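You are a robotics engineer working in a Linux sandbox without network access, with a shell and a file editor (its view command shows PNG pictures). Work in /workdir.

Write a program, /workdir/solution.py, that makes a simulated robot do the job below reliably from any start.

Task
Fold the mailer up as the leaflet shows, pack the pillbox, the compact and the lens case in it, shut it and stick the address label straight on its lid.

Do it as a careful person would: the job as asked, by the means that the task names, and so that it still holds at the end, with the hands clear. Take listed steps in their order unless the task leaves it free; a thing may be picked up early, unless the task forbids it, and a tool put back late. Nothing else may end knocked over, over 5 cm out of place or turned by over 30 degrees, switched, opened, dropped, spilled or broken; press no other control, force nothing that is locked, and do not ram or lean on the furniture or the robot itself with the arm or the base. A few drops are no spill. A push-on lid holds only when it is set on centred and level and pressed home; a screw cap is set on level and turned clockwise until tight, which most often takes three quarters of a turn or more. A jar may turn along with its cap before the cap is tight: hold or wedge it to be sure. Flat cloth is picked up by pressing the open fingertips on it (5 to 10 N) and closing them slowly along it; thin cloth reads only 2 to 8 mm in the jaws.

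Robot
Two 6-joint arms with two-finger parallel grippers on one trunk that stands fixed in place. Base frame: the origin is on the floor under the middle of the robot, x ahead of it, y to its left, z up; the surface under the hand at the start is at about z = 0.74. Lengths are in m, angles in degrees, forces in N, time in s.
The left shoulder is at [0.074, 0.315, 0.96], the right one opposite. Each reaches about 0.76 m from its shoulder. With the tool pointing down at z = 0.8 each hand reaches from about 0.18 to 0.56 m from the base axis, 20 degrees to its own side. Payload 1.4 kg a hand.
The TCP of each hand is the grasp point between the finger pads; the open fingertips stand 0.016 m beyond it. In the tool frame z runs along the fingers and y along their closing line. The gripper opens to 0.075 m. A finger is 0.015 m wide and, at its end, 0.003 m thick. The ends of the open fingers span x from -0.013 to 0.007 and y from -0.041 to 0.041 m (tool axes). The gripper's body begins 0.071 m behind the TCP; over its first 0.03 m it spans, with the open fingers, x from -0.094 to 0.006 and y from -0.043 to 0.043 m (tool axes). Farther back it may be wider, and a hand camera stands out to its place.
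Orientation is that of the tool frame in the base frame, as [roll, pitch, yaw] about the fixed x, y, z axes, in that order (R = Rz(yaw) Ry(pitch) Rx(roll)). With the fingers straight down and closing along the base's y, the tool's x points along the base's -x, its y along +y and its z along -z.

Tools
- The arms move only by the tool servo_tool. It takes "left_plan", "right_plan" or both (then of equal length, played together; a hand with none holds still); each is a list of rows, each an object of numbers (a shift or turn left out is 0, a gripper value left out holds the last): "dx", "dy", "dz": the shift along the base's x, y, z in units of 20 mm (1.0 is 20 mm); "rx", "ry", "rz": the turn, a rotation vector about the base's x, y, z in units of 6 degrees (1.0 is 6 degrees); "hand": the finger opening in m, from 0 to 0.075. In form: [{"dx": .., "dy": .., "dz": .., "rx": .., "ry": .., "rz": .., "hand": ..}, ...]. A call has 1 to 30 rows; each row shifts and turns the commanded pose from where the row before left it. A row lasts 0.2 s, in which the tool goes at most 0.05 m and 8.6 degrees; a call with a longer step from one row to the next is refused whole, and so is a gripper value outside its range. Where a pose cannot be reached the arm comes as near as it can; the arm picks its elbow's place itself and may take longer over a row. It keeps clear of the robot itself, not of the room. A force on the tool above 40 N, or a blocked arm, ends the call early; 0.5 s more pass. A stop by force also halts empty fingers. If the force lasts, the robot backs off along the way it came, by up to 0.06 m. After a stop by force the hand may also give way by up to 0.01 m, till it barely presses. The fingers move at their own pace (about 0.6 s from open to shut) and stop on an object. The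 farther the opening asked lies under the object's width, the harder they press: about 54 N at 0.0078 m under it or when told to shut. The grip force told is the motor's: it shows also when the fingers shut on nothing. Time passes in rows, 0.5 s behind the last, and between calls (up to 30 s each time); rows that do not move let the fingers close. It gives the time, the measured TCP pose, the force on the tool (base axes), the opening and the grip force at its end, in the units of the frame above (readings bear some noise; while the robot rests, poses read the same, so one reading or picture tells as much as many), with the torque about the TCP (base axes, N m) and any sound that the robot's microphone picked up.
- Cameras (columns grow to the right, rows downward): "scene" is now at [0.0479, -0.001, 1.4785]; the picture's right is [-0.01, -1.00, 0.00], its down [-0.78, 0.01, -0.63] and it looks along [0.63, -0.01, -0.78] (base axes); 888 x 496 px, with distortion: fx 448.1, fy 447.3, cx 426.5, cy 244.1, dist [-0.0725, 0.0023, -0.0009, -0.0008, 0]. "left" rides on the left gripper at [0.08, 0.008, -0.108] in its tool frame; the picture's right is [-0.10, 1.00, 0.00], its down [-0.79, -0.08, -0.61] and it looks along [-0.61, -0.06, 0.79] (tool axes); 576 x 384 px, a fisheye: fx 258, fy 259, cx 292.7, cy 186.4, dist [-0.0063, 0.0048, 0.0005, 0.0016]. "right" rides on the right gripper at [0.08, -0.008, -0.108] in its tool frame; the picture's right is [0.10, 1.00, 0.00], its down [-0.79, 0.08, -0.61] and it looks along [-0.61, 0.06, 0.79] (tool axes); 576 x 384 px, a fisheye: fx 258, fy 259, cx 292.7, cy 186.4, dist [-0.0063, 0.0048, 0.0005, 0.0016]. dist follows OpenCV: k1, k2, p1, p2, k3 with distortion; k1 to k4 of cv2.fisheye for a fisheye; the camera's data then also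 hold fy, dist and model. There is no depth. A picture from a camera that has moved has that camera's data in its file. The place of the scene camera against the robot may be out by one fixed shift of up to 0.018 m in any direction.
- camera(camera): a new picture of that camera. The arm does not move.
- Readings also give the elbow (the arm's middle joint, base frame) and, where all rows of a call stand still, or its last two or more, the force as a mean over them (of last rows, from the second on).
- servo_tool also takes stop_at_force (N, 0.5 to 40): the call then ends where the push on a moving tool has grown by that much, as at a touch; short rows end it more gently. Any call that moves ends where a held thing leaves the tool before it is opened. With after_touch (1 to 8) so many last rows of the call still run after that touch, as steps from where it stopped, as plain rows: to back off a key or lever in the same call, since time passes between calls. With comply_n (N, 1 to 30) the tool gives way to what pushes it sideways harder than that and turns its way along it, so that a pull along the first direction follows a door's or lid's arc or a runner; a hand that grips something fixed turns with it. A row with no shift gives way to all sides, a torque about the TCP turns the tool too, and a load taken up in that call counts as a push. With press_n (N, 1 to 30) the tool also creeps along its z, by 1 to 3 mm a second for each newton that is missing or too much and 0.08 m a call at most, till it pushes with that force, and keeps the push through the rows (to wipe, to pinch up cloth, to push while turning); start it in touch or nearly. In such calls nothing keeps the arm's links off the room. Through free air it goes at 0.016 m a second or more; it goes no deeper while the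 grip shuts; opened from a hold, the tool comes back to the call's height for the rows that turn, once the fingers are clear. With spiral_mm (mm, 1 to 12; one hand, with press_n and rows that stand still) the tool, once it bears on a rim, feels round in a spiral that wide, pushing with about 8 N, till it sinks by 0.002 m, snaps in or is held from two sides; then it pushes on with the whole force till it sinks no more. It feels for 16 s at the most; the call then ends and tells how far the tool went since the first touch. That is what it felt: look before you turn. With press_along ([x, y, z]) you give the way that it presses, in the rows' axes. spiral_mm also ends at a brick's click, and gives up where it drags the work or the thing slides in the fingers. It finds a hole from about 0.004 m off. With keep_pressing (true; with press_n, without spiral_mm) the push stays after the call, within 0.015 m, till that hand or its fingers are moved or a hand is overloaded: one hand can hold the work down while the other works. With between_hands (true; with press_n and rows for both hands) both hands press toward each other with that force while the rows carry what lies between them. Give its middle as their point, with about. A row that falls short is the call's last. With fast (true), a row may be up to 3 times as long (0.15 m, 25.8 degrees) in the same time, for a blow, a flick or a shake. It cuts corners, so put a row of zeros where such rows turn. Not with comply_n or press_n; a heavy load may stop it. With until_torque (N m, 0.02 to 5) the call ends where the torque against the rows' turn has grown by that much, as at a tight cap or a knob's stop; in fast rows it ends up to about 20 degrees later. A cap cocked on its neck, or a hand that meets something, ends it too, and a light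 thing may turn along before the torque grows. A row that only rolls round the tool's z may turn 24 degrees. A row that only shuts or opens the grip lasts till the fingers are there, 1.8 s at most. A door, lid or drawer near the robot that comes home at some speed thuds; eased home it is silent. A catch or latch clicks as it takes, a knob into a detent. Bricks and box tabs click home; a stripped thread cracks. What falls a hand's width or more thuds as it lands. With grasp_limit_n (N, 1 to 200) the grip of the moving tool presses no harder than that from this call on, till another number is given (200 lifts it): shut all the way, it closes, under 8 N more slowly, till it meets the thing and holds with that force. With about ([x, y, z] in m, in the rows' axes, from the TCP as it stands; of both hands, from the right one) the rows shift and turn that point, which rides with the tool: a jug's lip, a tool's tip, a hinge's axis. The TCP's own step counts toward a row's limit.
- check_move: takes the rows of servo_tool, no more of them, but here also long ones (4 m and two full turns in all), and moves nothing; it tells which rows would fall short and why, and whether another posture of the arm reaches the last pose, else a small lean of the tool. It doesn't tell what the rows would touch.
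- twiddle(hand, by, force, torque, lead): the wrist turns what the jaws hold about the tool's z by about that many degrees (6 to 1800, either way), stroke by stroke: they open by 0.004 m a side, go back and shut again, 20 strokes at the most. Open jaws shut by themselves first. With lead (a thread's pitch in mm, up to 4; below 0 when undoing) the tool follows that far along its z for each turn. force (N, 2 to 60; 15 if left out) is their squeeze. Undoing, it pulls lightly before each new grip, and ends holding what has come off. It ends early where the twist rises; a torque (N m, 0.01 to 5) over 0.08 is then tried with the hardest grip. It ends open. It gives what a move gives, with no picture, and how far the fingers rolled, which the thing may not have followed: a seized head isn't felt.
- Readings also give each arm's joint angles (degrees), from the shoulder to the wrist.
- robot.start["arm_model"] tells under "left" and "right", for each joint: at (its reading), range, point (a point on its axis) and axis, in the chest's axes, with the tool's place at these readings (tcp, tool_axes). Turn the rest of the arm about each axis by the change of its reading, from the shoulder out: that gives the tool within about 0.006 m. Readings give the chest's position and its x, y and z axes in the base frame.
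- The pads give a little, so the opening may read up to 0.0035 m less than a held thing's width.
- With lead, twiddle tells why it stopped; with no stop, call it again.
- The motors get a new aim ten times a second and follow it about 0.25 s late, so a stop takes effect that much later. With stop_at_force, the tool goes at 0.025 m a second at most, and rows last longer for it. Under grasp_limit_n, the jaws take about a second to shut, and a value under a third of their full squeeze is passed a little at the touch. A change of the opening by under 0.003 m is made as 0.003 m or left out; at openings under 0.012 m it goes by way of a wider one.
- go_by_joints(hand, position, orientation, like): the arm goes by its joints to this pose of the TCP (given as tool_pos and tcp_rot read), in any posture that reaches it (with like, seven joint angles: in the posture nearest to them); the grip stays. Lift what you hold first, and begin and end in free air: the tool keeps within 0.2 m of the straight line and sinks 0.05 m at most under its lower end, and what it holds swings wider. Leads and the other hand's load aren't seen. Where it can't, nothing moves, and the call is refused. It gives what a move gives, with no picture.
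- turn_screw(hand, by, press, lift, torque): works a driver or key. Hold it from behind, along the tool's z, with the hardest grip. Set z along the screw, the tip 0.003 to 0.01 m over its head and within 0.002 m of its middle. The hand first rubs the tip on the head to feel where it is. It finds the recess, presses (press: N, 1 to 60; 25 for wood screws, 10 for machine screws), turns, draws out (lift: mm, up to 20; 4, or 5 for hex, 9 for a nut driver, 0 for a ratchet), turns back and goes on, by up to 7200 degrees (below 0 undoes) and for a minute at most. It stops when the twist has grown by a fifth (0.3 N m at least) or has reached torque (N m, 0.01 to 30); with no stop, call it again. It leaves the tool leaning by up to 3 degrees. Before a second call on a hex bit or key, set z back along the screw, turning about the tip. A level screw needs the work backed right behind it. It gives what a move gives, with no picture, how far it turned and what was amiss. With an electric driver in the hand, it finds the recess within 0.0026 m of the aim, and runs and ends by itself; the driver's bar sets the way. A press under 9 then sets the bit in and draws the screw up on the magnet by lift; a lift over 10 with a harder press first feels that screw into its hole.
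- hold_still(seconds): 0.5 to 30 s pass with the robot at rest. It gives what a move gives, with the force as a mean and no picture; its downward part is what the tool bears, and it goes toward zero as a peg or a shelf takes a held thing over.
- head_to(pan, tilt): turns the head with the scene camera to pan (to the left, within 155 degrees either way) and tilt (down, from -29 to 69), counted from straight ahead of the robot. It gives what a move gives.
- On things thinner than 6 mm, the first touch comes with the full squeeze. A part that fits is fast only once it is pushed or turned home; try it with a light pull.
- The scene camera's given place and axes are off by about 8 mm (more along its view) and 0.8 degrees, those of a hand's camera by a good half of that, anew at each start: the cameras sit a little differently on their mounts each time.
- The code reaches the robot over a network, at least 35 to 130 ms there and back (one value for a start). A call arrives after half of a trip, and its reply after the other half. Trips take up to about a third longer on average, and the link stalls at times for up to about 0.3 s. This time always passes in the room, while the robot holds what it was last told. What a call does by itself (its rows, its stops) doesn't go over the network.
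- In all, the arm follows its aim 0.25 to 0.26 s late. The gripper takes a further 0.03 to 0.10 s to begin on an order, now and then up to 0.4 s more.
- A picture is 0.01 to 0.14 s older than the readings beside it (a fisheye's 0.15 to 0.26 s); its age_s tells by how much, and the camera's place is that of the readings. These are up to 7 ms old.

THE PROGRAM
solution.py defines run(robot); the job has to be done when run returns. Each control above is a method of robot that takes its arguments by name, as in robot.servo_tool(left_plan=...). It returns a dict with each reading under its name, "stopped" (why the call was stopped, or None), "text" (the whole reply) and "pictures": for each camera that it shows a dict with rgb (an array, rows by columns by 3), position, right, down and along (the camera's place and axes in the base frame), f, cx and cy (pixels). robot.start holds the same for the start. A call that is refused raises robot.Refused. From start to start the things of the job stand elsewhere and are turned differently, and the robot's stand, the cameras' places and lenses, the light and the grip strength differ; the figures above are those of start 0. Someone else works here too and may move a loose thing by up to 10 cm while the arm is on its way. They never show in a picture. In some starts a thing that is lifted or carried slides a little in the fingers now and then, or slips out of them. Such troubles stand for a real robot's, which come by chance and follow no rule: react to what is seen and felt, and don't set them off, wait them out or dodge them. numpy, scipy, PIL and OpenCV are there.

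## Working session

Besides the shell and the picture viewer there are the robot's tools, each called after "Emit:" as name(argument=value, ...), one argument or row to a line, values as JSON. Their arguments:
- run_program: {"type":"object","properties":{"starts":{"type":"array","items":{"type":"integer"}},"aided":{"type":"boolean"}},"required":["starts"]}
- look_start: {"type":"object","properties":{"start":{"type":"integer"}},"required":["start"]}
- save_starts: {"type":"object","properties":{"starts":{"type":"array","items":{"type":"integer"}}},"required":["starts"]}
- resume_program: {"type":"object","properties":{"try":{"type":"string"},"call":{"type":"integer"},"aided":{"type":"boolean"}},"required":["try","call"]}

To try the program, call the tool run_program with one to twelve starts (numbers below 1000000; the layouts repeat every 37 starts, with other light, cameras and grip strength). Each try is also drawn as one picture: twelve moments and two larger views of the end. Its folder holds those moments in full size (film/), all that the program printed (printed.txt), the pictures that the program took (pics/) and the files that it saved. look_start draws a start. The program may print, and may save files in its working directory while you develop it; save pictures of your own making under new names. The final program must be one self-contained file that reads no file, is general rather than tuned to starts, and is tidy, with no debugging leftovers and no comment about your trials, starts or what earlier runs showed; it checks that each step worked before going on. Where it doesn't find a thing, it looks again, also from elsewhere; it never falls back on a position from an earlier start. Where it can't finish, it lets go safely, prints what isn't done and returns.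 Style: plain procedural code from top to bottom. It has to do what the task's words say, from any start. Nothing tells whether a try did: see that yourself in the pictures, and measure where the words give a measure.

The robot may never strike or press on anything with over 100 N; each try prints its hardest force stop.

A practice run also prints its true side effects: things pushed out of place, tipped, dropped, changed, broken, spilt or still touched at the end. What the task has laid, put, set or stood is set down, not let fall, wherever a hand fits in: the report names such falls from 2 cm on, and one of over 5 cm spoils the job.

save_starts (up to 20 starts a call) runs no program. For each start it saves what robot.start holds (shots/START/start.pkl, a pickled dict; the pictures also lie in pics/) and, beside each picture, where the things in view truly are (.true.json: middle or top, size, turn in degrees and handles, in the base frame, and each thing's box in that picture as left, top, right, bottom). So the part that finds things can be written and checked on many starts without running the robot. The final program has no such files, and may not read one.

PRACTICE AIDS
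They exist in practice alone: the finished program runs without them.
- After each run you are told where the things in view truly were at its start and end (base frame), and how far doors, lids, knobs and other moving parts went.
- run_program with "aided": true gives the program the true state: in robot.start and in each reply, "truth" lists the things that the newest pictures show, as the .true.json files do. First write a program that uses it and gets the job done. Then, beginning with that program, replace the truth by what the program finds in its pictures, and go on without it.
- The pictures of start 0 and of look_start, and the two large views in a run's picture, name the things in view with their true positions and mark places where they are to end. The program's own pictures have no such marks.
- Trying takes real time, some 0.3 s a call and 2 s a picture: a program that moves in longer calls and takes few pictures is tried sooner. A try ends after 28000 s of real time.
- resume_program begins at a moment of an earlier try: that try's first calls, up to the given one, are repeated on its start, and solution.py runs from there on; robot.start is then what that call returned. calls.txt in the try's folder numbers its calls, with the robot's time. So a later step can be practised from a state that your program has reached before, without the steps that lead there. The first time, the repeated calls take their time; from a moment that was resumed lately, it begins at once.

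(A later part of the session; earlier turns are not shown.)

```bash
cd /workdir && for r in runs/088_start147 runs/088_start132; do echo == $r; cut -c1-260 $r/log.txt | head -70; done
```

```text
== runs/088_start147
1/1 ===== finding the blank 02:07:19
4/5   pic 0 scene  | box 459 1 55 tilt 0
4/5 blank 423 [456.2   2.  746.6] 54.20310393082129
47/80 blank 422 [456.3   2.  746.5] 54.20567943573883
47/80 calibrated [279, 230, 234, 252, 243, 269, 283, 314, 246, 267, 274, 223, 214, 263] 0.81 [458.5 -14.4 741.5] 52.769885604498675
47/80 calibrated [277, 229, 234, 251, 243, 270, 283, 313, 245, 266, 273, 222, 213, 261] 0.81 [458.5 -14.5 741.5] 52.75822273923491
47/80 calibrated [279, 228, 234, 252, 243, 268, 283, 313, 245, 266, 273, 221, 213, 262] 0.81 [458.5 -14.5 741.5] 52.75192824215326
47/80 shift [ -0.5 -15.5   0. ] yaw -2.2
48/91 ===== finding the board and the feeder 02:09:04
49/91 spot board 2.13 [586. 313. 750.] -94 err [10.5 -3.5] -4
50/91 spot label 2.03 [ 412. -421.  815.] -25 err [-18.5  -0.5] -2
52/95 ===== laying the blank square 02:09:11
52/95 work place -0.005
57/104 >> 18 pressed left at [ 30.  171.1   0.9] off [-0.   1.1 -1.1] rot [ 0.2 -0.2 -0.1] Fz 11.2 g 0.0 40.6 [-0.0, -0.0, 0.0]
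59/110   pic 19 scene  | box 432 1 30 tilt 0
59/110 >> 19 dragged right at [-143.5  -82.8   -1.9] off [-1.6 -4.4 -3.9] rot [-0.9  0.2 -0.4] Fz -1.1 g 0.0 40.1 [-0.0, 0.1, 0.1]
62/115   pic 20 scene  | box 434 1 30 tilt 0
62/115 look 20 q 0.63/-0.13 err [-0.4  1.5] -2
62/115 TROUBLE the blank does not lie square
63/115   pic 21 scene trouble |
76/134 look 22 q 0.63/0.63 err [-0.4  1.5] -2
76/134 work place -0.005
81/143 >> 23 pressed left at [ 28.3 171.2   0.5] off [-1.7  1.2 -1.5] rot [ 0.2  0.2 -0.3] Fz 8.0 g 0.0 39.7 [0.0, -0.1, 0.1]
83/147   pic 24 scene  | box 425 1 21 tilt 0
83/147 >> 24 dragged right at [ -67.1 -147.9    1.2] off [ 6.4 -3.5 -0.8] rot [-0.3 -1.6 -0.5] Fz -1.6 g 0.0 39.8 [-0.0, -0.1, 0.1]
86/153   pic 25 scene  | box 427 1 19 tilt 0
86/153 look 25 q 0.62/-0.14 err [-0.9  1.9] -2
86/153 TROUBLE the blank does not lie square
87/153   pic 26 scene trouble |
100/171 look 27 q 0.62/0.62 err [-0.9  1.9] -2
100/171 work place -0.005
105/180 >> 28 pressed left at [ 29.7 170.9   0.5] off [-0.3  0.9 -1.5] rot [ 0.   0.1 -0.1] Fz 9.8 g 0.0 39.8 [-0.0, -0.1, 0.1]
107/183   pic 29 scene  | box 420 0 17 tilt 0
107/183 >> 29 dragged right at [ -31.6 -162.4    1. ] off [ 8.  -4.7 -1. ] rot [-0.4 -1.8 -0.7] Fz -1.8 g 0.0 40.1 [0.0, -0.1, 0.1]
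110/189 look 30 q 0.61/0.01 err [-0.8  2.1] -2
110/189 TROUBLE the blank does not lie square
111/189   pic 31 scene trouble |
124/206 look 32 q 0.61/0.61 err [-0.8  2.1] -2
124/206 work place -0.005
129/215 >> 33 pressed left at [ 27.9 171.3   0.5] off [-2.1  1.3 -1.5] rot [0.3 0.3 0.1] Fz 9.6 g 0.0 40.4 [-0.0, -0.1, 0.1]
131/218   pic 34 scene  | box 416 0 14 tilt 0
131/218 >> 34 dragged right at [ -17.  -165.5    1.2] off [ 7.5 -5.1 -0.8] rot [-0.5 -1.8 -0.7] Fz -0.7 g 0.0 39.5 [0.0, -0.1, 0.1]
134/224 look 35 q 0.60/0.42 err [-0.4  1.5] -2
134/224 TROUBLE the blank does not lie square
135/224   pic 36 scene trouble |
148/242 look 37 q 0.60/0.60 err [-0.4  1.5] -2
148/242 work place -0.005
153/251 >> 38 pressed left at [ 28.8 171.4   0.9] off [-1.2  1.4 -1.1] rot [ 0.1  0.2 -0.2] Fz 8.9 g 0.0 40.1 [-0.0, -0.1, 0.1]
155/254   pic 39 scene  | box 413 1 11 tilt 0
155/254 >> 39 dragged right at [  -4.7 -166.6    1.4] off [ 7.  -3.9 -0.6] rot [-0.6 -1.4 -0.3] Fz -2.2 g 0.0 35.5 [0.0, -0.1, 0.1]
158/260 look 40 q 0.61/0.61 err [-0.5  2. ] -2
158/260 TROUBLE the blank does not lie square
159/260   pic 41 scene trouble |
172/279   pic 42 scene end |
172/279 END 02:12:51
== runs/088_start132
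1/1 ===== finding the blank 02:07:19
4/5   pic 0 scene  | box 372 6 -15 tilt 0
4/5 blank 429 [376.4  12.4 737.7] -15.191390269898957
52/82 blank 430 [376.4  12.4 737.7] -15.197608970962778
52/82 calibrated [316, 231, 275, 222, 284, 239, 266, 258, 211, 254, 294, 203, 225, 268] 0.90 [372.  -11.5 741.5] -18.141248248669815
52/82 calibrated [315, 231, 275, 221, 284, 238, 265, 257, 212, 254, 292, 203, 225, 267] 0.89 [372.  -11.7 741.5] -18.166279664944135
52/82 calibrated [315, 230, 275, 221, 283, 239, 265, 257, 211, 254, 293, 202, 224, 266] 0.89 [372.  -11.7 741.5] -18.164598581138584
52/82 shift [  0.  -17.7   0. ] yaw -3.2
53/92 ===== finding the board and the feeder 02:09:04
54/92 spot board 2.28 [557. 267. 750.] 52 err [17.  -6.3] -5
55/92 spot label 2.66 [ 317. -459.  815.] 5 err [-25.   -2.3] -2
57/96 ===== laying the blank square 02:09:11
57/96 work place -0.025
62/104 >> 18 pressed left at [ 30.4 169.7   1.3] off [ 0.4 -0.3 -0.7] rot [-0.1  0.1 -0. ] Fz 8.6 g 0.0 37.4 [-0.0, -0.1, 0.1]
64/106   pic 19 scene  | box 391 -1 -5 tilt 0
64/106 >> 19 dragged right at [  92.9 -163.6   -0.3] off [-24.1  -9.1  -2.3] rot [-1.7  5.2  0.3] Fz 8.7 g 0.0 39.1 [-0.0, -0.1, 0.1]
67/112 look 20 q 0.73/0.73 err [ 0.2 -1.4] -3
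67/112 TROUBLE the blank does not lie square
68/112   pic 21 scene trouble |
81/129 look 22 q 0.73/0.73 err [ 0.2 -1.4] -3
81/129 work place -0.025
86/137 >> 23 pressed left at [ 28.  170.8   1.6] off [-2.   0.8 -0.4] rot [ 0.2  0.6 -0. ] Fz 8.2 g 0.0 38.6 [-0.0, -0.1, 0.1]
88/140 >> 24 dragged right at [  36.1 -171.2   -0.4] off [-32.1  -4.3  -2.4] rot [-1.   6.7  0.2] Fz 10.5 g 0.0 36.2 [-0.0, -0.1, 0.1]
91/145   pic 25 scene  | box 392 -2 -3 tilt 0
91/145 look 25 q 0.74/0.74 err [ 0.3 -1.3] -3
91/145 TROUBLE the blank does not lie square
92/145   pic 26 scene trouble |
105/162 look 27 q 0.75/0.75 err [ 0.3 -1.3] -3
105/162 work place -0.025
110/171 >> 28 pressed left at [ 28.6 170.1   1.4] off [-1.4  0.1 -0.6] rot [ 0.1  0.3 -0.1] Fz 9.0 g 0.0 39.0 [0.0, -0.2, 0.2]
112/173 >> 29 dragged right at [  33.5 -169.5    0. ] off [-28.1  -1.2  -2. ] rot [-0.4  5.8  0.4] Fz 8.6 g 0.0 35.6 [-0.0, -0.1, 0.1]
115/179 look 30 q 0.76/0.76 err [ 0.3 -1.8] -3
115/179 TROUBLE the blank does not lie square
116/179   pic 31 scene trouble |
129/196 look 32 q 0.76/0.76 err [ 0.1 -1.7] -3
129/196 work place -0.025
134/204 >> 33 pressed left at [ 30.5 170.5   1.2] off [ 0.5  0.5 -0.8] rot [-0.   0.3  0.1] Fz 10.8 g 0.0 34.3 [-0.0, -0.1, 0.1]
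136/207 >> 34 dragged right at [  32.5 -171.    -0.3] off [-26.3  -2.4  -2.3] rot [-0.9  5.5  0.5] Fz 10.8 g 0.0 39.0 [-0.0, -0.1, 0.1]
139/213 look 35 q 0.75/0.75 err [ 0.2 -2.1] -3
139/213 TROUBLE the blank does not lie square
140/213   pic 36 scene trouble |
153/230 look 37 q 0.75/0.75 err [ 0.2 -1.9] -3
153/230 work place -0.025
158/238 >> 38 pressed left at [ 26.3 169.4   1.1] off [-3.7 -0.6 -0.9] rot [-0.   0.5 -0.5] Fz 10.0 g 0.0 39.5 [-0.0, -0.1, 0.1]
160/241 >> 39 dragged right at [  31.4 -169.5   -0.2] off [-26.4  -0.8  -2.2] rot [-0.   5.2  0.1] Fz 10.3 g 0.0 39.8 [-0.0, -0.1, 0.1]
163/247   pic 40 scene  | box 394 -3 -2 tilt 0
163/247 look 40 q 0.76/0.76 err [-0.3 -1.1] -3
163/247 TROUBLE the blank does not lie square
164/247   pic 41 scene trouble |
177/264   pic 42 scene end |
177/264 END 02:12:27
```

```bash
cd /workdir && sed -n 220,505p src/erect.py
```

```text
def slide(hand, grasp, x, y):
    """Slide the mailer along the table by its front wall. Gives the grasp as it is then."""
    unload(hand)
    play(hand, [lift_key(grasp, 0, 78)], rest=0)
    S['box'] = up(planar(x, y), FLOOR)
    play(hand, [lift_key(grasp, 0, 78)], 0.08)
    settle(hand, tries=2)
    return grasp_on_front(hand)


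def fold_back():
    """Crease the back wall: one hand holds the lid down, the other turns the floor up and over by the front wall."""
    hand = front_hand()
    other, y = OTHER[hand], S['place'][1]
    pry_up(hand, FRONT, 'front', 30)
    take(hand, FRONT, S['angles']['front'], push=(0, 0, -2.5, 0, 0.2, 0))
    grasp = grasp_on_front(hand)
    note('turning place', np.multiply(turning_place(hand, grasp, y), 1000))  #dev
    grasp = slide(hand, grasp, *turning_place(hand, grasp, y))

    def keys(*rows):
        return [lift_key(grasp, *row) for row in rows]

    if S['angles'].get('back', 0) < 25:
        hold(other, pose((0.092, 0.05, 0.002), 80, 42))
        play(hand, keys((5, 72, 1), (20, 58, 2, -0.1), (40, 42, 2.7, -0.15), (60, 28, 3, -0.17), (74, 20, 3.2, -0.17)), 0.07, 4)
        play(hand, keys((55, 35, 1.5, -0.1), (36, 50, 0, 0, 2)), 0.08)
        lift_off(other, 0.02)
    else:
        play(hand, keys((20, 62), (S['angles']['back'], 50, 0, 0, 2)), 0.08)
        play(other, [(pose((0.2, 0.25, 0.06), 110, 40), 0.0)], 0.15)
    hold(other, ON_FLAT_TUCK, 15, 0.02)
    strain(hand, keys((55, 40, 2, -0.08, 4), (76, 22, 3.2, -0.15, 5), (100, -6, 4, -0.2, 5), (120, -26, 4.2, -0.22, 4),
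                      *[(143, -46, 4.5, -0.22, 4)] * 3))
    wait(4)
    unload(hand)
    play(hand, keys((120, -26, 2, -0.15, 3), (100, -6, 1, -0.1, 2), (80, 18, 0, -0.05, 1)), 0.08)
    lift_off(other, 0.02)
    play(other, [pose((0.2, 0.25, 0.04), 110, 40), pose((0.0, 0.32, 0.15), 140, 10)], 0.15)
    park(other)
    play(hand, keys((50, 45), (25, 62), (0, 78)), 0.08)
    look({'back': 65, 'front': 78}, {'back': (20, 95)})
    grasp = slide(hand, grasp_on_front(hand), *S['place'])
    strain(hand, keys((0, 100, -2.5, 0.22), (0, 122, -2.5, 0.22)))
    unload(hand)
    play(hand, keys((0, 100), (0, 80)) + [(None, 0.04)], rest=3)
    lift_off(hand)
    park(hand)
    look({'front': 68}, {'back': (20, 95), 'front': (35, 100)})
    if S['angles']['back'] < 48:
        raise Failed('the back wall does not stay up')


def put_back():
    """Where the mailer has strayed from the work place, slide it back by its front wall."""
    if lies_at(*S['place'], 0.018):
        return
    note('put back', (S['box'][:2, 3] - S['place']) * 1000, yaw_of(S['box']))  #dev
    hand = 'left' if S['box'][1, 3] > 0 else 'right'
    T = lift_key(pose((-0.1, 0.04, 0), 90, FRONT[2], -90), 0, min(S['angles']['front'], 88))[0]
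    approach(hand, [(moved(T, -0.02, 0, 0.09), 0.03), up(T, 0.035)])
    play(hand, [T])
    clamp(hand, 'the front wall')
    S['box'] = up(planar(*S['place']), FLOOR)
    play(hand, [T], 0.08)
    settle(hand, tries=2)
    stay(hand, 3, 0.03)
    play(hand, [up(T, 0.035), moved(T, -0.02, 0, 0.09)], 0.12)
    park(hand)
    look()


def fold_front(hand='right'):
    """Press the front wall over onto the floor, so that it springs back to upright."""
    def key(angle, force):
        a = math.radians(min(180 - angle, max(22, 165 - angle)))
        return (pose(apply(panel('front', front=angle), (-0.0985, 0.04, -0.002)), 90, 36, 0, (0.005, -0.015, 0)), 0.03,
                (force * math.sin(a), 0, -force * math.cos(a)))

    hold(OTHER[hand], pose((0.028, 0.055, 0.002), 90, 32), 20)
    edge = -0.0565 - WALL * max(math.cos(math.radians(S['angles']['front'])), 0.05)
    T = pose((edge - 0.009, 0.04, 0.04), 90, 36, 0, (0.005, -0.015, 0))
    approach(hand, [(up(T, 0.07), 0.03), T])
    play(hand, [key(90, 1), key(110, 3), key(130, 5), key(142, 8)], 0.05)
    for row in ((150, 13), (158, 17), (164, 19)):
        play(hand, [key(*row)], 0.03, 6)
    wait(3)
    play(hand, [key(angle, 0) for angle in (150, 120, 95, 80)], 0.12)
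    lift_off(hand, 0.06)
    lift_off(OTHER[hand])
    park('left', 'right')
    ears = [hand + ' front ear' for hand in SIDE]
    look({'front': 93, **dict.fromkeys(ears, -42)}, {'front': (72, 115), 'back': (40, 95), **dict.fromkeys(ears, (-65, 15))})
    if S['angles']['front'] < 82:
        raise Failed('the front wall does not stay up')


def ear_keys(which, wall):
    """The way to an ear, the push that bends it far in, and the way back."""
    def at(ear, along, heading, pitch, roll, force=0.0, out=0.034):
        F = panel(which + '_ear', **{which: wall, which + '_ear': ear})
        p = apply(F, ((0.0565 + along) * (1 if which == 'back' else -1), 0.085 + out, -0.006))
        return pose(p, -heading, pitch, roll, (0.002, 0, 0)), 0.0, F[:3, 2] * force

    if which == 'front':
        to = [(pose((-0.118, 0.116, 0.1), -125, 0, 16), 0.0), pose((-0.118, 0.116, 0.014), -115, 0, 16)]
        push = ((0, 0.014, 115, 0, 26, 0.5), (45, 0.013, 140, 0, 25, 1), (90, 0.014, 170, 8, 26, 1.4),
                (120, 0.015, 185, 6, 24, 1.6), (140, 0.014, 185, 2, 20, 1.7), (162, 0.013, 185, 0, 15, 1.8))
        back = ((135, 0.016, 185, 4, 20), (110, 0.018, 180, 8, 20), (72, 0.03, 175, 12, 20))
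    else:
        to = [(pose((0.1, 0.18, 0.11), 180, 15, 45), 0.0), pose((0.105, 0.145, 0.06), 180, 7, 45), pose((0.09, 0.128, 0.012), 180, 2, 45)]
        push = ((0, 0.016, 180, 0, 45, 0.5, 0.041), (25, 0.014, 180, 5, 42, 1, 0.04), (55, 0.012, 180, 18, 35, 1.1, 0.038),
                (90, 0.012, 180, 30, 22, 1.2), (120, 0.012, 180, 38, 20, 1.3), (140, 0.012, 180, 40, 20, 1.5),
                (162, 0.012, 180, 42, 15, 1.7))
        back = ((135, 0.012, 180, 40, 20), (110, 0.012, 180, 38, 20), (72, 0.025, 180, 30, 25))
    return to, [at(*row) for row in push], [at(*row) for row in back]


def fold_ears(hand):
    """Bend both ears of one side in, while the other hand holds the floor down."""
    ears = {which: '%s %s ear' % (hand, which) for which in ('back', 'front')}
    put_back()
    hold(OTHER[hand], pose((0.005, 0.035, 0.002), 180, 15, 15), 18, 0.11)
    for which, name in ears.items():
        if S['angles'].get(name, 0) < 70:
            DEV['show'] = [name, which, hand + ' outer']  #dev
            to, push, back = ear_keys(which, min(90, S['angles'][which]))
            approach(hand, to)
            for key in push:
                strain(hand, [key], gain=0.6)
                tell('ear', hand, 'scene')  #dev
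            stay(hand, 8)
            unload(hand)
            play(hand, back + [up(back[-1][0], 0.1)], 0.12)
    DEV['show'] = None  #dev
    lift_off(OTHER[hand], 0.11)
    park('left', 'right')
    look(dict.fromkeys(ears.values(), 88), {**dict.fromkeys(ears.values(), (-50, 120)), 'back': (40, 95), 'front': (72, 110)})
    if min(S['angles'][name] for name in ears.values()) < 70:
        raise Failed('an ear does not stay in')


def span(P, Q, heading, pitch):
    """The pose and the opening that put the fingertips at P (the tool's -y) and Q."""
    y, x = unit(Q - P), pose((0, 0, 0), heading)[:3, 0]
    x = unit(x - y * (x @ y))
    R = np.c_[x, y, np.cross(x, y)] @ ry(-math.radians(pitch))
    return frame(R, (P + Q) / 2 - R @ (0.005, 0, 0)), np.linalg.norm(Q - P)


def on_ear(wall, grip=0.0, force=0, ear=90):
    return pose(apply(panel('back_ear', back=wall, back_ear=ear), (0.0825, 0.119, 0)), 180, wall - 55), grip, (0, 0, -force)


def on_side(z, grip=None, force=0, twist=0, inward=0, x=0.041):
    """The jaws astride the double side wall; the gripper's body bears on the strip along its top, and a twist
    about that strip takes the inner wall's foot outward."""
    T, F = pose((x, 0.0845, z), 180, 49), np.array((0, -inward, -force))
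    strip = frame(None, (0, 0.0845, WALL))
    T = strip @ frame(rx(0.06 * twist)) @ inv(strip) @ T
    return T, grip, np.r_[F, np.cross(T[:3, :3] @ (0.006, 0, -0.071), F) + (twist, 0, 0)]


def raise_side(hand):
    """Take the inner wall and crease the outer one by it."""
    def key(outer, slant, force):
        F = panel('inner', outer=outer, inner=slant - outer) @ inv(panel('inner', inner=90))
        return F @ jaws(INNER, 0, WALL - 0.026), None, panel('outer', outer=outer)[:3, 2] * force

    if S['angles'].get(hand + ' outer', 0) > 25:
        return
    take(hand, INNER, S['angles'][hand + ' inner'], 0.012)
    play(hand, [key(15, 92, 2.5), key(35, 94, 2.5), key(60, 96, 2), key(87, 98, 2), key(70, 97, 0.5), key(52, 95, 0)], rest=2)
    stay(hand, 3, 0.04)
    lift_off(hand, 0.045)


def roll_side(hand):
    """With a fingertip on each wall, roll the inner one over the ears."""
    def start(outer, top, inner, roll, grip, force, out):
        F = panel('inner', outer=outer, top=top, inner=inner)
        return pose(apply(F, (0.036, 0.158 + out, -0.003)), 180, 47, roll, (0.005, -grip / 2, 0)), grip, F[:3, 2] * force

    def vee(outer, top, inner, on_inner, on_outer, force=2.5):
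        F, G = panel('inner', outer=outer, top=top, inner=inner), panel('outer', outer=outer)
        T, grip = span(apply(F, (0.036, 0.158 + on_inner, -0.0015)), apply(G, (0.036, 0.088 + on_outer, -0.0015)), 180, 47)
        return T, grip, F[:3, 2] * 2.5 + G[:3, 2] * force

    T = pose((0.036, 0.165, 0.085), 180, 47, 38, (0.005, -0.03, 0))
    approach(hand, [(moved(T, -0.02, 0, 0.04), 0.06), T])
    play(hand, [start(66, 2, 50, 42, 0.06, 2, 0.035), start(74, 5, 68, 46, 0.056, 2.7, 0.033),
                vee(88, 9, 78, 0.033, 0.043, 1.5), vee(91, 10, 100, 0.035, 0.038), vee(90, 10, 120, 0.036, 0.036),
                vee(90, 10, 140, 0.036, 0.036), on_side(0.028, 0.017, 2, x=0.033), on_side(0.021, 0.014, 4, x=0.031)], 0.05, 2)
    tell('astride', hand)  #dev
    play(hand, [on_side(0.013, None, 13, x=0.033)], 0.015, 5)
    tell('creased', hand)  #dev


def narrow(hand, asked):
    """Bring the jaws just as close as the double wall is thick, without gripping it. Gives the opening last asked."""
    for _ in range(5):
        stay(hand, 3, 0.015)
        stay(hand, 4, asked)
        note('narrow', '%.4f' % asked, width(hand), S['reply'][hand + '_grip_force'])  #dev
        if S['reply'][hand + '_grip_force'] > 8 and width(hand) < 0.0104:
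            asked += 0.0003
        elif width(hand) > 0.0103:
            asked = max(asked - 0.0003, 0.0092)
        else:
            break
    return asked


def seat_side(hand):
    """Press on the strip until the tabs have clicked into the floor, then press them right home."""
    def press(force, twist, rest):
        play(hand, [on_side(0.013, None, 5, twist), on_side(0.011, None, force, twist, force / 5)], 0.01, rest)
        tell('press %d' % force, hand)  #dev

    clicks, asked = S['heard'], 0.0099
    for _ in range(6):
        play(hand, [on_side(0.014, None, 3), (on_side(0.022)[0], 0.015, NO_PUSH)], 0.02, 2)
        asked = narrow(hand, asked)
        play(hand, [on_side(0.015, None, 3)], 0.02)
        for force, twist in ((14, 0.1), (20, 0.3), (24, 0.1)):
            if S['heard'] == clicks and S['reply'][hand + '_grip_force'] < 15:
                press(force, twist, 6)
        if S['heard'] > clicks:
            break
    play(hand, [on_side(0.013, None, 4)], 0.01, 2)
    stay(hand, 3, 0.022)
    press(23, 0, 8)
    press(26, 0, 8)
    play(hand, [on_side(0.013, None, 4), on_side(0.023, None, 0)], 0.02, 2)
    stay(hand, 3, 0.045)
    play(hand, [moved(on_side(0.024)[0], -0.02, 0, 0.08)], 0.08)
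    tell('left', hand)  #dev


def lock_side(hand, fold):
    """Fold a side wall in, unless it is locked already, and see that it stands by itself."""
    outer, top, inner, *ears = [hand + part for part in (' outer', ' top', ' inner', ' front ear', ' back ear')]
    if S['angles'].get(outer, 0) < 80:
        fold(hand)
        park('left', 'right')
    upright = dict.fromkeys([outer, top, inner, *ears, 'back', 'front'], 90)
    look(upright, {outer: (30, 93), 'back': (55, 93), 'lid': (-15, 10)})
    if S['angles'][outer] < 78:
        S['angles'].update({top: 38, inner: 72})
        raise Failed('the %s side wall has not locked' % hand)
    S['angles'].update(upright, lid=0)


def fold_first_side(hand):
    """The other hand holds the back wall upright by its own ear, and the mailer down with it."""
    other = OTHER[hand]
    put_back()
    key = on_ear(S['angles']['back'] + 2, 0.03, 0, S['angles'][other + ' back ear'])
    approach(other, [(moved(key[0], -0.03, 0, 0.07), 0.03), key])
    clamp(other, 'an ear')
    play(other, [on_ear(75, force=2), on_ear(87, force=6), on_ear(90.5, force=12)], 0.05, 3)
    look({'back': 90, other + ' back ear': 90})
    raise_side(hand)
    roll_side(hand)
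    seat_side(hand)
    play(other, [on_ear(90)], 0.03, 3)
    stay(other, 3, 0.025)
    play(other, [moved(on_ear(90)[0], -0.03, 0, 0.08)], 0.12)


def fold_second_side(hand):
    """The other hand holds the mailer by the side wall that is locked."""
    other, T = OTHER[hand], pose((0.03, 0.0845, 0.028), 180, 42)
    put_back()
    approach(other, [(moved(T, -0.02, 0, 0.09), 0.035), up(T, 0.02)])
    play(other, [T])
    stay(other, 3, 0.0, grasp_limit_n=25)
    if not 0.007 < width(other) < 0.013:
        raise Failed('the side wall was missed')
    play(other, [(None, None, (0, 0, -10))])
    look()
    raise_side(hand)
    roll_side(hand)
    seat_side(hand)
    relax(other, 0.03)
    lift_off(other)
```

```bash
cd /workdir && cat src/motion.py
```

```text
# The joints are springs behind dry friction: how stiff they are, and how far they trail their aim
# when they go down and when they go up.
STIFF = np.array([80.0, 80.0, 80.0, 10.0, 10.0, 10.0])
TRAIL = np.radians([[-0.38, -2.1, -1.1, -1.35, -0.95, -0.72], [0.38, 1.5, 0.75, 1.1, 0.9, 0.72]])
PLAY = np.radians([0.25, 0.05, 0.0, 0.1, 0.2, 0.08])
MOST_BIAS = np.radians([1.2, 1.5, 1.2, 5, 5, 3])
TIP = 0.016
WIDE = 0.075
NO_PUSH = np.zeros(6)

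S = {}


class Failed(Exception):
    """A step could not be done."""


def begin(robot):
    S.clear()
    S.update(robot=robot, reply=robot.start, heard=0, astray=set())
    if robot.start['t'] > 1: return  #dev
    for hand in SIDE:
        T = read_pose(robot.start, hand)
        mount = inv(T) @ cam_pose(robot.start['pictures'][hand])
        S[hand] = dict(aim=T, want=ik(hand, T)[0], way=np.zeros(6), push=NO_PUSH, trail=TRAIL.copy(),
                       grip=min(robot.start[hand + '_gripper_width'], WIDE), offset=np.zeros(6), play=PLAY.copy(), bias=np.zeros(6),
                       mount=mount, eye=mount)


def jacobian(hand, q):
    L = links(hand, q)
    axes = [T[:3, a] for T, a in zip(L, (2, 1, 1, 1, 0, 2))]
    return np.array([np.r_[np.cross(a, L[-1][:3, 3] - T[:3, 3]), a] for a, T in zip(axes, L)]).T


def motor_angles(hand):
    return ik(hand, read_pose(S['reply'], hand))[0]


def joints(hand):
    """The true joint angles, as far as they are known."""
    H = S[hand]
    return motor_angles(hand) + H['offset'] - H['play'] * H['way']


def to_tip(T):
    return T @ frame(None, (0, 0, TIP))


def tip_ik(hand, T):
    return ik(hand, T @ frame(None, (0, 0, -TIP)))


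def where(hand):
    """Pose of the point between the fingertips."""
    return to_tip(fk(hand, joints(hand)))


def angles_for(hand, T):
    """Joint angles for a fingertip pose; where that is only just within reach or not quite, the hand leans a little."""
    def leant(turn):
        return frame(rotmat(turn) @ T[:3, :3], T[:3, 3])

    for _ in range(30):
        q, margin = tip_ik(hand, T)
        if margin > 0.04:
            return q
        T = leant(0.008 * unit([tip_ik(hand, leant(axis))[1] - margin + 1e-9 for axis in 0.002 * np.eye(3)]))
    if margin < -0.02:
        note('REACH', hand, np.degrees(q), T[:3, 3] * 1000)  #dev
        raise Failed('a place is out of the %s hand\'s reach' % hand)
    return q


def wanted(hand):
    return to_tip(fk(hand, S[hand]['want']))


def wrench(push):
    """A force, or a force and a torque, as six numbers."""
    return np.r_[push, 0, 0, 0][:6]


def send(rows, again=True, **options):
    """rows: hand -> list of (joint angles, opening, push). The aim leads by the friction and the push."""
    aims = {}
    for hand, path in rows.items():
        H = S[hand]
        aims[hand] = [(H['aim'], H['grip'])]
        for q, grip, push in path:
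            H['way'] = np.clip(H['way'] + (q - H['want']) / np.radians(0.06), -1, 1)
            lead = H['trail'].mean(0) + H['way'] * (np.diff(H['trail'], axis=0)[0] / 2 + H['play'])
            lead = lead + jacobian(hand, q).T @ push / STIFF + H['bias'] - H['offset']
            H['aim'] = fk(hand, np.clip(q + lead, Q_LOW + 0.005, Q_HIGH - 0.005))
            H['want'], H['grip'], H['push'] = q, grip, push
            aims[hand].append((H['aim'], grip))
    done, now = 0, {hand: a.pop(0)[0] for hand, a in aims.items()}
    while done < len(path):
        plans, owner = {hand + '_plan': [] for hand in rows}, []
        for k in range(done, len(path)):
            steps = {hand: row_between(now[hand], a[k][0]) for hand, a in aims.items()}
            size = np.array([list(row.values()) for row in steps.values()])
            parts = int(max(np.linalg.norm(size[:, :3], axis=1).max() / 2.4, np.linalg.norm(size[:, 3:], axis=1).max() / 1.38)) + 1
            if owner and len(owner) + parts > 30:
                break
            owner += [k] * parts
            for hand, row in steps.items():
                opening = float(np.clip(aims[hand][k][1], 0, WIDE))
                plans[hand + '_plan'] += [dict({n: v / parts for n, v in row.items()}, hand=opening)] * parts
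                now[hand] = aims[hand][k][0]
        reply = S['reply'] = S['robot'].servo_tool(**plans, **options)
        said(reply)  #dev
        S['heard'] += 'click' in reply['text']
        if 'out of reach' in reply['text']:
            S['astray'] |= set(rows)
            if 'would meet' in reply['text'] or any(float(m) > 0.002 for m in re.findall(r'short by ([\d.]+) m', reply['text'])):
                for hand in rows:
                    S[hand]['aim'] = read_pose(reply, hand)
                raise Failed('an arm could not get where it had to')
        done = owner[-1] + 1
        if reply['stopped']:
            # A stop sets the aims of both hands back to where they are.
            for hand in SIDE:
                S[hand]['aim'] = now[hand] = read_pose(reply, hand)
            row = re.search(r'row (\d+)', reply['stopped'])
            go_on = 'held thing' in reply['stopped'] and row
            if not go_on:
                for hand in rows:
                    S[hand].update(way=np.zeros(6), push=NO_PUSH, bias=np.zeros(6))
                    S[hand]['want'] = joints(hand)
            for hand in SIDE:
                if hand not in rows and again:
                    send({hand: [(S[hand]['want'], S[hand]['grip'], S[hand]['push'])] * 2}, again=False)
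            if not go_on:
                return False
            done = owner[int(row.group(1)) - 1]
    for hand in rows:
        S[hand]['aim'] = now[hand]
    return True


def move(speed=0.12, rest=1, options=None, **paths):
    """Lead the fingertips through their paths together. A path is a pose or a list of poses, each alone or
    as (pose, opening, push), where None keeps what was; paths of several poses keep step with each other."""
    count = max(len(p) if isinstance(p, list) else 1 for p in paths.values())
    keys = {}
    for hand, path in paths.items():
        H = S[hand]
        keys[hand] = [(wanted(hand), H['grip'], H['push'])]
        for key in path if isinstance(path, list) else [path]:
            key = (key + (None,) * 2)[:3] if isinstance(key, tuple) else (key, None, None)
            keys[hand].append(tuple(old if new is None else new for old, new in zip(keys[hand][-1], key)))
        keys[hand] += [keys[hand][-1]] * (count + 1 - len(keys[hand]))
    rows = {hand: [] for hand in paths}
    for k in range(count):
        n = 1
        for key in keys.values():
            A, B = key[k][0], key[k + 1][0]
            way = max(np.linalg.norm(B[:3, 3] - A[:3, 3]), 0.2 * np.linalg.norm(rotvec(B[:3, :3] @ A[:3, :3].T)))
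            n = max(n, math.ceil(way / (0.2 * speed) - 0.01))
        for hand, key in keys.items():
            (A, g0, f0), (B, g1, f1) = key[k], key[k + 1]
            for i in range(1, n + 1):
                s = i / n
                rows[hand].append((angles_for(hand, blend(A, B, s)), g0 + (g1 - g0) * s, wrench(f0) * (1 - s) + wrench(f1) * s))
    for path in rows.values():
        path += [path[-1]] * rest
    return send(rows, **(options or {}))


def settle(*hands, within=0.001, tries=4):
    """In free air: learn the friction from what is missing, and close the gap."""
    for _ in range(tries):
        rows = {}
        for hand in hands:
            H = S[hand]
            gap = H['want'] - joints(hand)
            miss = jacobian(hand, H['want']) @ gap
            if np.linalg.norm(miss[:3]) < within and np.linalg.norm(miss[3:]) < 10 * within:
                continue
            for j in np.nonzero(np.abs(gap) > np.radians(0.05))[0]:
                if abs(H['way'][j]) > 0.9:
                    k = int(H['way'][j] > 0)
                    H['trail'][k, j] = np.clip(H['trail'][k, j] + 0.75 * gap[j], TRAIL[k, j] - 0.017, TRAIL[k, j] + 0.017)
                if gap[j] * H['way'][j] > 0 or abs(gap[j]) > np.radians(0.15):
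                    H['way'][j] = np.sign(gap[j])
            rows[hand] = [(H['want'], H['grip'], H['push'])] * 2
        if not rows:
            return
        send(rows)


def make_up(hand, gain=0.7):
    """Under load: add what the joints fell short by to their lead. Gives how far the fingertips are off."""
    H = S[hand]
    gap = H['want'] - joints(hand)
    H['bias'] = np.clip(H['bias'] + gain * gap, -MOST_BIAS, MOST_BIAS)
    return np.linalg.norm(where(hand)[:3, 3] - wanted(hand)[:3, 3])


def unload(hand):
    S[hand].update(bias=np.zeros(6), push=NO_PUSH)


def stay(hand, rows=3, grip=None, **options):
    """Keep the hand where it is for some rows, with another opening if one is given."""
    H = S[hand]
    send({hand: [(H['want'], H['grip'] if grip is None else grip, H['push'])] * rows}, **options)


def relax(hand, grip):
    """Take all load off the hand where it has got to, then open it."""
    unload(hand)
    S[hand].update(way=np.zeros(6))
    S[hand].update(want=joints(hand))
    stay(hand)
    stay(hand, 3, grip, grasp_limit_n=200)


def wait(seconds):
    S['reply'] = S['robot'].hold_still(seconds=seconds)


def width(hand):
    return S['reply'][hand + '_gripper_width']


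def squeeze(hand):
    """Shut the jaws hard, and wait until they press."""
    for _ in range(5):
        if S['reply'][hand + '_grip_force'] < 25 or S[hand]['grip'] > 0:
            stay(hand, 3, 0.0, grasp_limit_n=200)


def clamp(hand, what):
    """Shut the jaws, and see that they hold a layer of card."""
    squeeze(hand)
    note('clamped', what, width(hand), S['reply'][hand + '_grip_force'])  #dev
    if not 0.0008 < width(hand) < 0.006:
        raise Failed(what + ' was missed')


def reach_margin(hand, poses):
    return min(tip_ik(hand, T)[1] for T in poses)


def passable(hand, poses):
    """Whether the arm can go through the poses without meeting the robot."""
    H = S[hand]
    aims = [H['aim']] + [fk(hand, tip_ik(hand, T)[0] + H['trail'].mean(0) - H['offset']) for T in poses]
    text = S['robot'].check_move(**{hand + '_plan': [row_between(A, B) for A, B in zip(aims, aims[1:])]})['text']
    note('CHECK', text[:400].replace('\n', ' / '))  #dev
    return 'short by' not in text


def aim_at(hand, T):
    """In free air: go to a pose by the joints, whatever the arm was told before."""
    H, q = S[hand], tip_ik(hand, T)[0]
    aim = fk(hand, q + H['trail'].mean(0) - H['offset'])
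    S['reply'] = S['robot'].go_by_joints(hand=hand, position=aim[:3, 3].tolist(),
                                         orientation=Rot.from_matrix(aim[:3, :3]).as_euler('xyz', degrees=True).tolist())
    H.update(aim=aim, want=q, way=np.zeros(6))
    S['astray'].discard(hand)


def park(*hands):
    """Bring the hands out of the scene camera's view of the table."""
    for hand in hands:
        unload(hand)
    move(0.2, **{hand: pose((0.3, 0.4 * SIDE[hand], 1.03), 180, 25) for hand in hands})
    for hand in S['astray'] & set(hands):
        aim_at(hand, wanted(hand))


def picture(camera):
    pic = S['robot'].camera(camera=camera)['pictures'][camera]
    keep(camera, pic)  #dev
    return pic


def eye_of(hand):
    return fk(hand, joints(hand)) @ S[hand]['eye']
```

```bash
cd /workdir && for s in 139 123 146 144 120 134; do r=runs/088_start$s; echo == $r; grep -E "=====|pressed|dragged|TROUBLE|shut to|clamped|SAID|grasp|squeezed" $r/log.txt | cut -c1-170 ; done | grep -v "finding" | head -150
```

```text
== runs/088_start139
58/99 ===== laying the blank square 02:08:43
63/106 >> 18 pressed left at [ 26.6 168.3   2.5] off [-3.4 -1.7  0.5] rot [-0.2  0.2 -0.4] Fz 10.5 g 0.0 44.8 [-0.0, -0.1, 0.1]
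65/112 >> 19 dragged right at [ 149.1 -118.5    0.2] off [-28.5 -27.5  -1.8] rot [-5.7  6.2  0. ] Fz 10.6 g 0.0 44.9 [-0.0, -0.1, 0.1]
68/117 TROUBLE the blank does not lie square
87/143 >> 23 pressed left at [ 28.2 170.6   1.7] off [-1.8  0.6 -0.3] rot [ 0.1  0.6 -0.3] Fz 11.7 g 0.0 44.3 [-0.0, -0.1, 0.1]
89/146 >> 24 dragged right at [  55.5 -168.2    0.1] off [-36.6 -10.   -1.9] rot [-1.8  7.8 -0.2] Fz 10.7 g 0.0 44.0 [-0.0, -0.1, 0.1]
92/152 TROUBLE the blank does not lie square
111/179 >> 28 pressed left at [ 30.8 170.7   1.8] off [ 0.8  0.7 -0.2] rot [ 0.1 -0.3  0.1] Fz 10.0 g 0.0 44.6 [-0.0, -0.1, 0.1]
113/182 >> 29 dragged right at [  34.3 -169.7   -0. ] off [-37.2  -4.7  -2. ] rot [-0.9  8.  -0.1] Fz 12.4 g 0.0 40.2 [-0.0, -0.1, 0.1]
116/188 TROUBLE the blank does not lie square
135/214 >> 33 pressed left at [ 32.2 171.3   1.8] off [ 2.2  1.3 -0.2] rot [ 0.3 -0.3 -0.1] Fz 8.7 g 0.0 40.1 [-0.0, -0.1, 0.1]
137/217 >> 34 dragged right at [  35.  -171.3    0.4] off [-31.9  -4.9  -1.6] rot [-1.2  6.9 -0.2] Fz 10.1 g 0.0 45.0 [-0.0, -0.1, 0.1]
140/223 TROUBLE the blank does not lie square
159/249 >> 38 pressed left at [ 29.4 171.    1.6] off [-0.6  1.  -0.4] rot [0.  0.1 0.2] Fz 10.0 g 0.0 41.3 [-0.0, -0.1, 0.1]
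161/252 >> 39 dragged right at [  30.1 -172.4    0.5] off [-30.6  -4.1  -1.5] rot [-1.   6.5 -0.2] Fz 9.4 g 0.0 44.7 [-0.0, -0.1, 0.1]
165/263 ===== raising the back wall 02:12:06
174/281 squeezed 0.0684 0.1
184/302 squeezed 0.0618 -7.4
198/334 squeezed 0.0603 -1.4
210/360 shut to 0.0026 57.5
210/360 clamped a flap 0.0026 57.5
211/360 grasp -100.2 33.2 at 91.2 0.0026
216/366 grasp -103.7 32.1 at 77.0 0.0026
246/423 grasp -105.2 34.1 at 77.9 0.0026
251/430 grasp -106.7 33.7 at 77.3 0.0026
258/450 ===== raising the front wall 02:17:49
278/495 ===== lifting the right side 02:18:42
== runs/088_start123
56/92 ===== laying the blank square 02:08:36
61/100 >> 18 pressed left at [ 30.  172.7   1.2] off [ 0.   2.7 -0.8] rot [ 0.6 -0.2  0.4] Fz 9.6 g 0.0 39.5 [0.0, -0.1, -0.1]
63/105 >> 19 dragged right at [-111.5  -91.     1. ] off [ 3.7 -7.5 -1. ] rot [-1.4 -1.1 -0.1] Fz -0.6 g 0.0 39.5 [-0.0, -0.0, 0.1]
66/111 TROUBLE the blank does not lie square
85/135 >> 23 pressed left at [ 29.  171.7   0.4] off [-1.   1.7 -1.6] rot [0.2 0.3 0. ] Fz 7.9 g 0.0 39.2 [-0.0, -0.1, 0.1]
87/138 >> 24 dragged right at [  -4.5 -160.8    0.9] off [ 4.  -4.  -1.1] rot [-0.6 -1.3 -0.3] Fz -1.8 g 0.0 38.9 [0.0, -0.0, 0.0]
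90/144 TROUBLE the blank does not lie square
109/169 >> 28 pressed left at [ 28.9 170.6   0.1] off [-1.1  0.6 -1.9] rot [ 0.1  0.2 -0. ] Fz 8.4 g 0.0 39.0 [-0.0, -0.1, 0.1]
111/172 >> 29 dragged right at [  22.7 -169.     0.5] off [ 4.1 -4.9 -1.5] rot [-0.8 -0.7 -0.3] Fz 0.1 g 0.0 39.0 [-0.0, -0.0, 0.0]
114/177 TROUBLE the blank does not lie square
133/202 >> 33 pressed left at [ 26.7 171.4   0.1] off [-3.3  1.4 -1.9] rot [ 0.4  0.6 -0.2] Fz 9.7 g 0.0 39.4 [-0.0, -0.1, 0.1]
135/205 >> 34 dragged right at [  27.5 -169.6    0.7] off [ 4.8 -4.3 -1.3] rot [-0.6 -0.8 -0.4] Fz -0.3 g 0.0 39.5 [-0.0, -0.0, 0.0]
139/215 ===== raising the back wall 02:11:10
145/230 squeezed 0.0693 8.4
155/250 squeezed 0.0565 2.3
170/282 squeezed 0.0521 4.1
182/307 shut to 0.0024 50.5
182/307 clamped a flap 0.0024 50.5
183/307 grasp -100.2 35.9 at 91.2 0.0024
188/313 grasp -102.4 34.5 at 77.3 0.0024
214/364 grasp -103.1 36.9 at 77.9 0.0024
219/370 grasp -103.5 37.4 at 78.0 0.0024
226/390 ===== raising the front wall 02:16:16
248/434 ===== lifting the right side 02:17:13
== runs/088_start146
52/95 ===== laying the blank square 02:08:34
57/104 >> 18 pressed left at [ 28.7 169.5   4.8] off [-1.3 -0.5  2.8] rot [-0.2  0.4  0.1] Fz 11.9 g 0.0 41.8 [-0.0, -0.1, 0.1]
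60/112 >> 19 dragged right at [ 113.2 -175.6   -2. ] off [-25.  -25.3  -4. ] rot [-5.2  5.1  0.1] Fz 8.2 g 0.0 39.8 [0.0, -0.0, 0.0]
63/117 TROUBLE the blank does not lie square
82/145 >> 23 pressed left at [ 28.3 169.8   3.2] off [-1.7 -0.2  1.2] rot [-0.3  0.4 -0.1] Fz 9.3 g 0.0 42.0 [-0.0, -0.2, 0.2]
84/148 >> 24 dragged right at [  98.5 -175.8    0.6] off [-25.7  -7.8  -1.4] rot [-1.3  5.5  0.1] Fz 9.8 g 0.0 41.5 [-0.0, -0.1, 0.1]
87/153 TROUBLE the blank does not lie square
106/180 >> 28 pressed left at [ 26.6 170.8   2.5] off [-3.4  0.8  0.5] rot [0.3 0.6 0.2] Fz 10.7 g 0.0 41.5 [0.0, -0.1, 0.1]
108/184 >> 29 dragged right at [  50.7 -177.     0.7] off [-18.1  -1.1  -1.3] rot [-0.5  3.3  0.4] Fz 8.5 g 0.0 39.8 [-0.0, -0.0, 0.1]
111/189 TROUBLE the blank does not lie square
130/216 >> 33 pressed left at [ 29.3 170.9   2.2] off [-0.7  0.9  0.2] rot [-0.3  0.  -0. ] Fz 10.0 g 0.0 41.9 [-0.0, -0.1, 0.1]
132/219 >> 34 dragged right at [  32.6 -175.     1. ] off [-15.2   1.4  -1. ] rot [ 0.3  3.  -0.1] Fz 8.7 g 0.0 41.7 [-0.0, -0.1, 0.1]
136/229 ===== raising the back wall 02:11:23
145/248 squeezed 0.0705 3.4
155/269 squeezed 0.062 -1.2
170/302 squeezed 0.0707 4.9
182/327 shut to 0.003 13.3
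188/336 clamped a flap 0.003 12.9
189/336 grasp -97.6 36.0 at 75.1 0.003
194/341 grasp -99.7 33.9 at 77.2 0.003
224/399 grasp -102.8 36.0 at 77.7 0.003
229/407 grasp -105.8 35.5 at 77.1 0.003
236/428 ===== raising the front wall 02:17:36
258/474 ===== lifting the right side 02:18:30
== runs/088_start144
54/98 ===== laying the blank square 02:09:10
59/106 >> 18 pressed left at [ 27.  171.9   1. ] off [-3.   1.9 -1. ] rot [ 0.3  0.3 -0. ] Fz 9.0 g 0.0 46.1 [-0.0, -0.1, 0.1]
61/109 >> 19 dragged right at [ -41.2 -151.5    1.5] off [11.3 -7.3 -0.5] rot [-0.9 -2.3 -0.9] Fz -1.5 g 0.0 45.6 [0.0, -0.0, 0.0]
64/115 TROUBLE the blank does not lie square
83/142 >> 23 pressed left at [ 28.9 171.3   1.1] off [-1.1  1.3 -0.9] rot [0.2 0.3 0.1] Fz 8.8 g 0.0 46.1 [-0.0, -0.1, 0.1]
85/146 >> 24 dragged right at [   1.6 -165.     1.4] off [ 9.3 -4.7 -0.6] rot [-0.8 -1.8 -0.7] Fz -0.8 g 0.0 45.8 [0.0, -0.0, 0.0]
89/156 ===== raising the back wall 02:10:21
98/174 squeezed 0.071 6.7
108/195 squeezed 0.0668 2.1
123/229 squeezed 0.0684 4.2
135/256 shut to 0.0026 54.6
135/256 clamped a flap 0.0026 54.6
136/256 grasp -96.5 33.6 at 91.4 0.0026
141/263 grasp -100.4 32.4 at 77.0 0.0026
171/322 grasp -101.4 33.8 at 78.4 0.0026
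176/329 grasp -102.0 35.0 at 77.9 0.0026
183/349 ===== raising the front wall 02:16:10
205/396 ===== lifting the right side 02:17:11
== runs/088_start120
55/99 ===== laying the blank square 02:08:45
60/107 >> 18 pressed left at [ 25.  171.4   1.4] off [-5.   1.4 -0.6] rot [ 0.1  0.4 -0.3] Fz 10.1 g 0.0 46.6 [-0.0, -0.1, 0.1]
62/110 >> 19 dragged right at [  43.5 -119.1    1.6] off [-15.  -15.3  -0.4] rot [-2.6  2.9 -0.5] Fz 8.8 g 0.0 45.7 [-0.0, -0.0, 0.0]
66/120 ===== raising the back wall 02:09:15
75/138 squeezed 0.0668 1.7
85/157 squeezed 0.0584 -7.1
99/186 squeezed 0.0439 -4.1
110/212 shut to 0.0026 59.5
110/212 clamped a flap 0.0026 59.5
111/212 grasp -98.6 34.2 at 92.6 0.0026
116/218 grasp -101.3 33.0 at 77.2 0.0026
146/276 grasp -102.5 35.0 at 78.1 0.0026
151/284 grasp -104.1 34.3 at 77.6 0.0026
158/304 ===== raising the front wall 02:15:08
180/350 ===== lifting the right side 02:16:08
== runs/088_start134
55/92 ===== laying the blank square 02:08:55
60/100 >> 18 pressed left at [ 28.5 171.    1.1] off [-1.5  1.  -0.9] rot [-0.   0.2 -0.1] Fz 10.0 g 0.0 44.0 [-0.0, -0.1, 0.1]
62/102 >> 19 dragged right at [   7.7 -200.9    1.7] off [ 7.4  8.3 -0.3] rot [ 1.  -1.7  0.2] Fz -0.3 g 0.0 43.2 [0.0, -0.0, 0.0]
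65/108 TROUBLE the blank does not lie square
84/133 >> 23 pressed left at [ 28.7 169.6   1.4] off [-1.3 -0.4 -0.6] rot [-0.   0.2  0.1] Fz 9.2 g 0.0 43.6 [-0.0, -0.1, 0.1]
86/136 >> 24 dragged right at [  19.7 -178.8    1.7] off [ 4.9  7.4 -0.3] rot [ 1.  -1.2 -0.1] Fz 0.7 g 0.0 44.2 [0.0, -0.1, 0.1]
89/141 TROUBLE the blank does not lie square
108/166 >> 28 pressed left at [ 28.3 170.3   1.6] off [-1.7  0.3 -0.4] rot [ 0.1  0.1 -0.1] Fz 8.7 g 0.0 43.8 [0.0, -0.1, 0.1]
110/169 >> 29 dragged right at [  22.2 -179.3    1.6] off [ 6.   4.2 -0.4] rot [ 0.3 -1.4 -0.2] Fz 0.6 g 0.0 44.2 [0.0, -0.1, 0.1]
113/175 TROUBLE the blank does not lie square
132/200 >> 33 pressed left at [ 30.1 170.3   1.4] off [ 0.1  0.3 -0.6] rot [ 0.  -0.   0.1] Fz 9.0 g 0.0 43.9 [0.0, -0.1, 0.1]
134/203 >> 34 dragged right at [  23.4 -175.5    1.7] off [ 5.4  5.9 -0.3] rot [ 0.7 -1.2  0.3] Fz 0.4 g 0.0 44.1 [-0.0, -0.1, 0.1]
137/208 TROUBLE the blank does not lie square
156/234 >> 38 pressed left at [ 28.6 170.8   1.4] off [-1.4  0.8 -0.6] rot [0.2 0.2 0.1] Fz 9.6 g 0.0 44.1 [0.0, -0.1, 0.1]
158/237 >> 39 dragged right at [  22.8 -175.5    1.5] off [ 4.1  4.5 -0.5] rot [ 0.6 -1.2  0.5] Fz -0.2 g 0.0 43.7 [0.0, -0.1, 0.1]
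162/247 ===== raising the back wall 02:12:01
171/264 squeezed 0.067 2.3
181/284 squeezed 0.0596 -3.6
196/314 squeezed 0.0425 -6.6
197/315 SAID stopped in row 4 (left hand): the held thing left the tool; the commanded pose is now the measured one
210/340 shut to 0.0026 57.1
210/340 clamped a flap 0.0026 57.1
211/340 grasp -102.3 37.2 at 89.2 0.0026
216/346 grasp -106.8 35.6 at 75.7 0.0026
246/402 grasp -107.5 40.0 at 76.7 0.0026
251/409 grasp -107.8 38.3 at 76.8 0.0026
258/428 ===== raising the front wall 02:17:15
278/471 ===== lifting the right side 02:18:05
```

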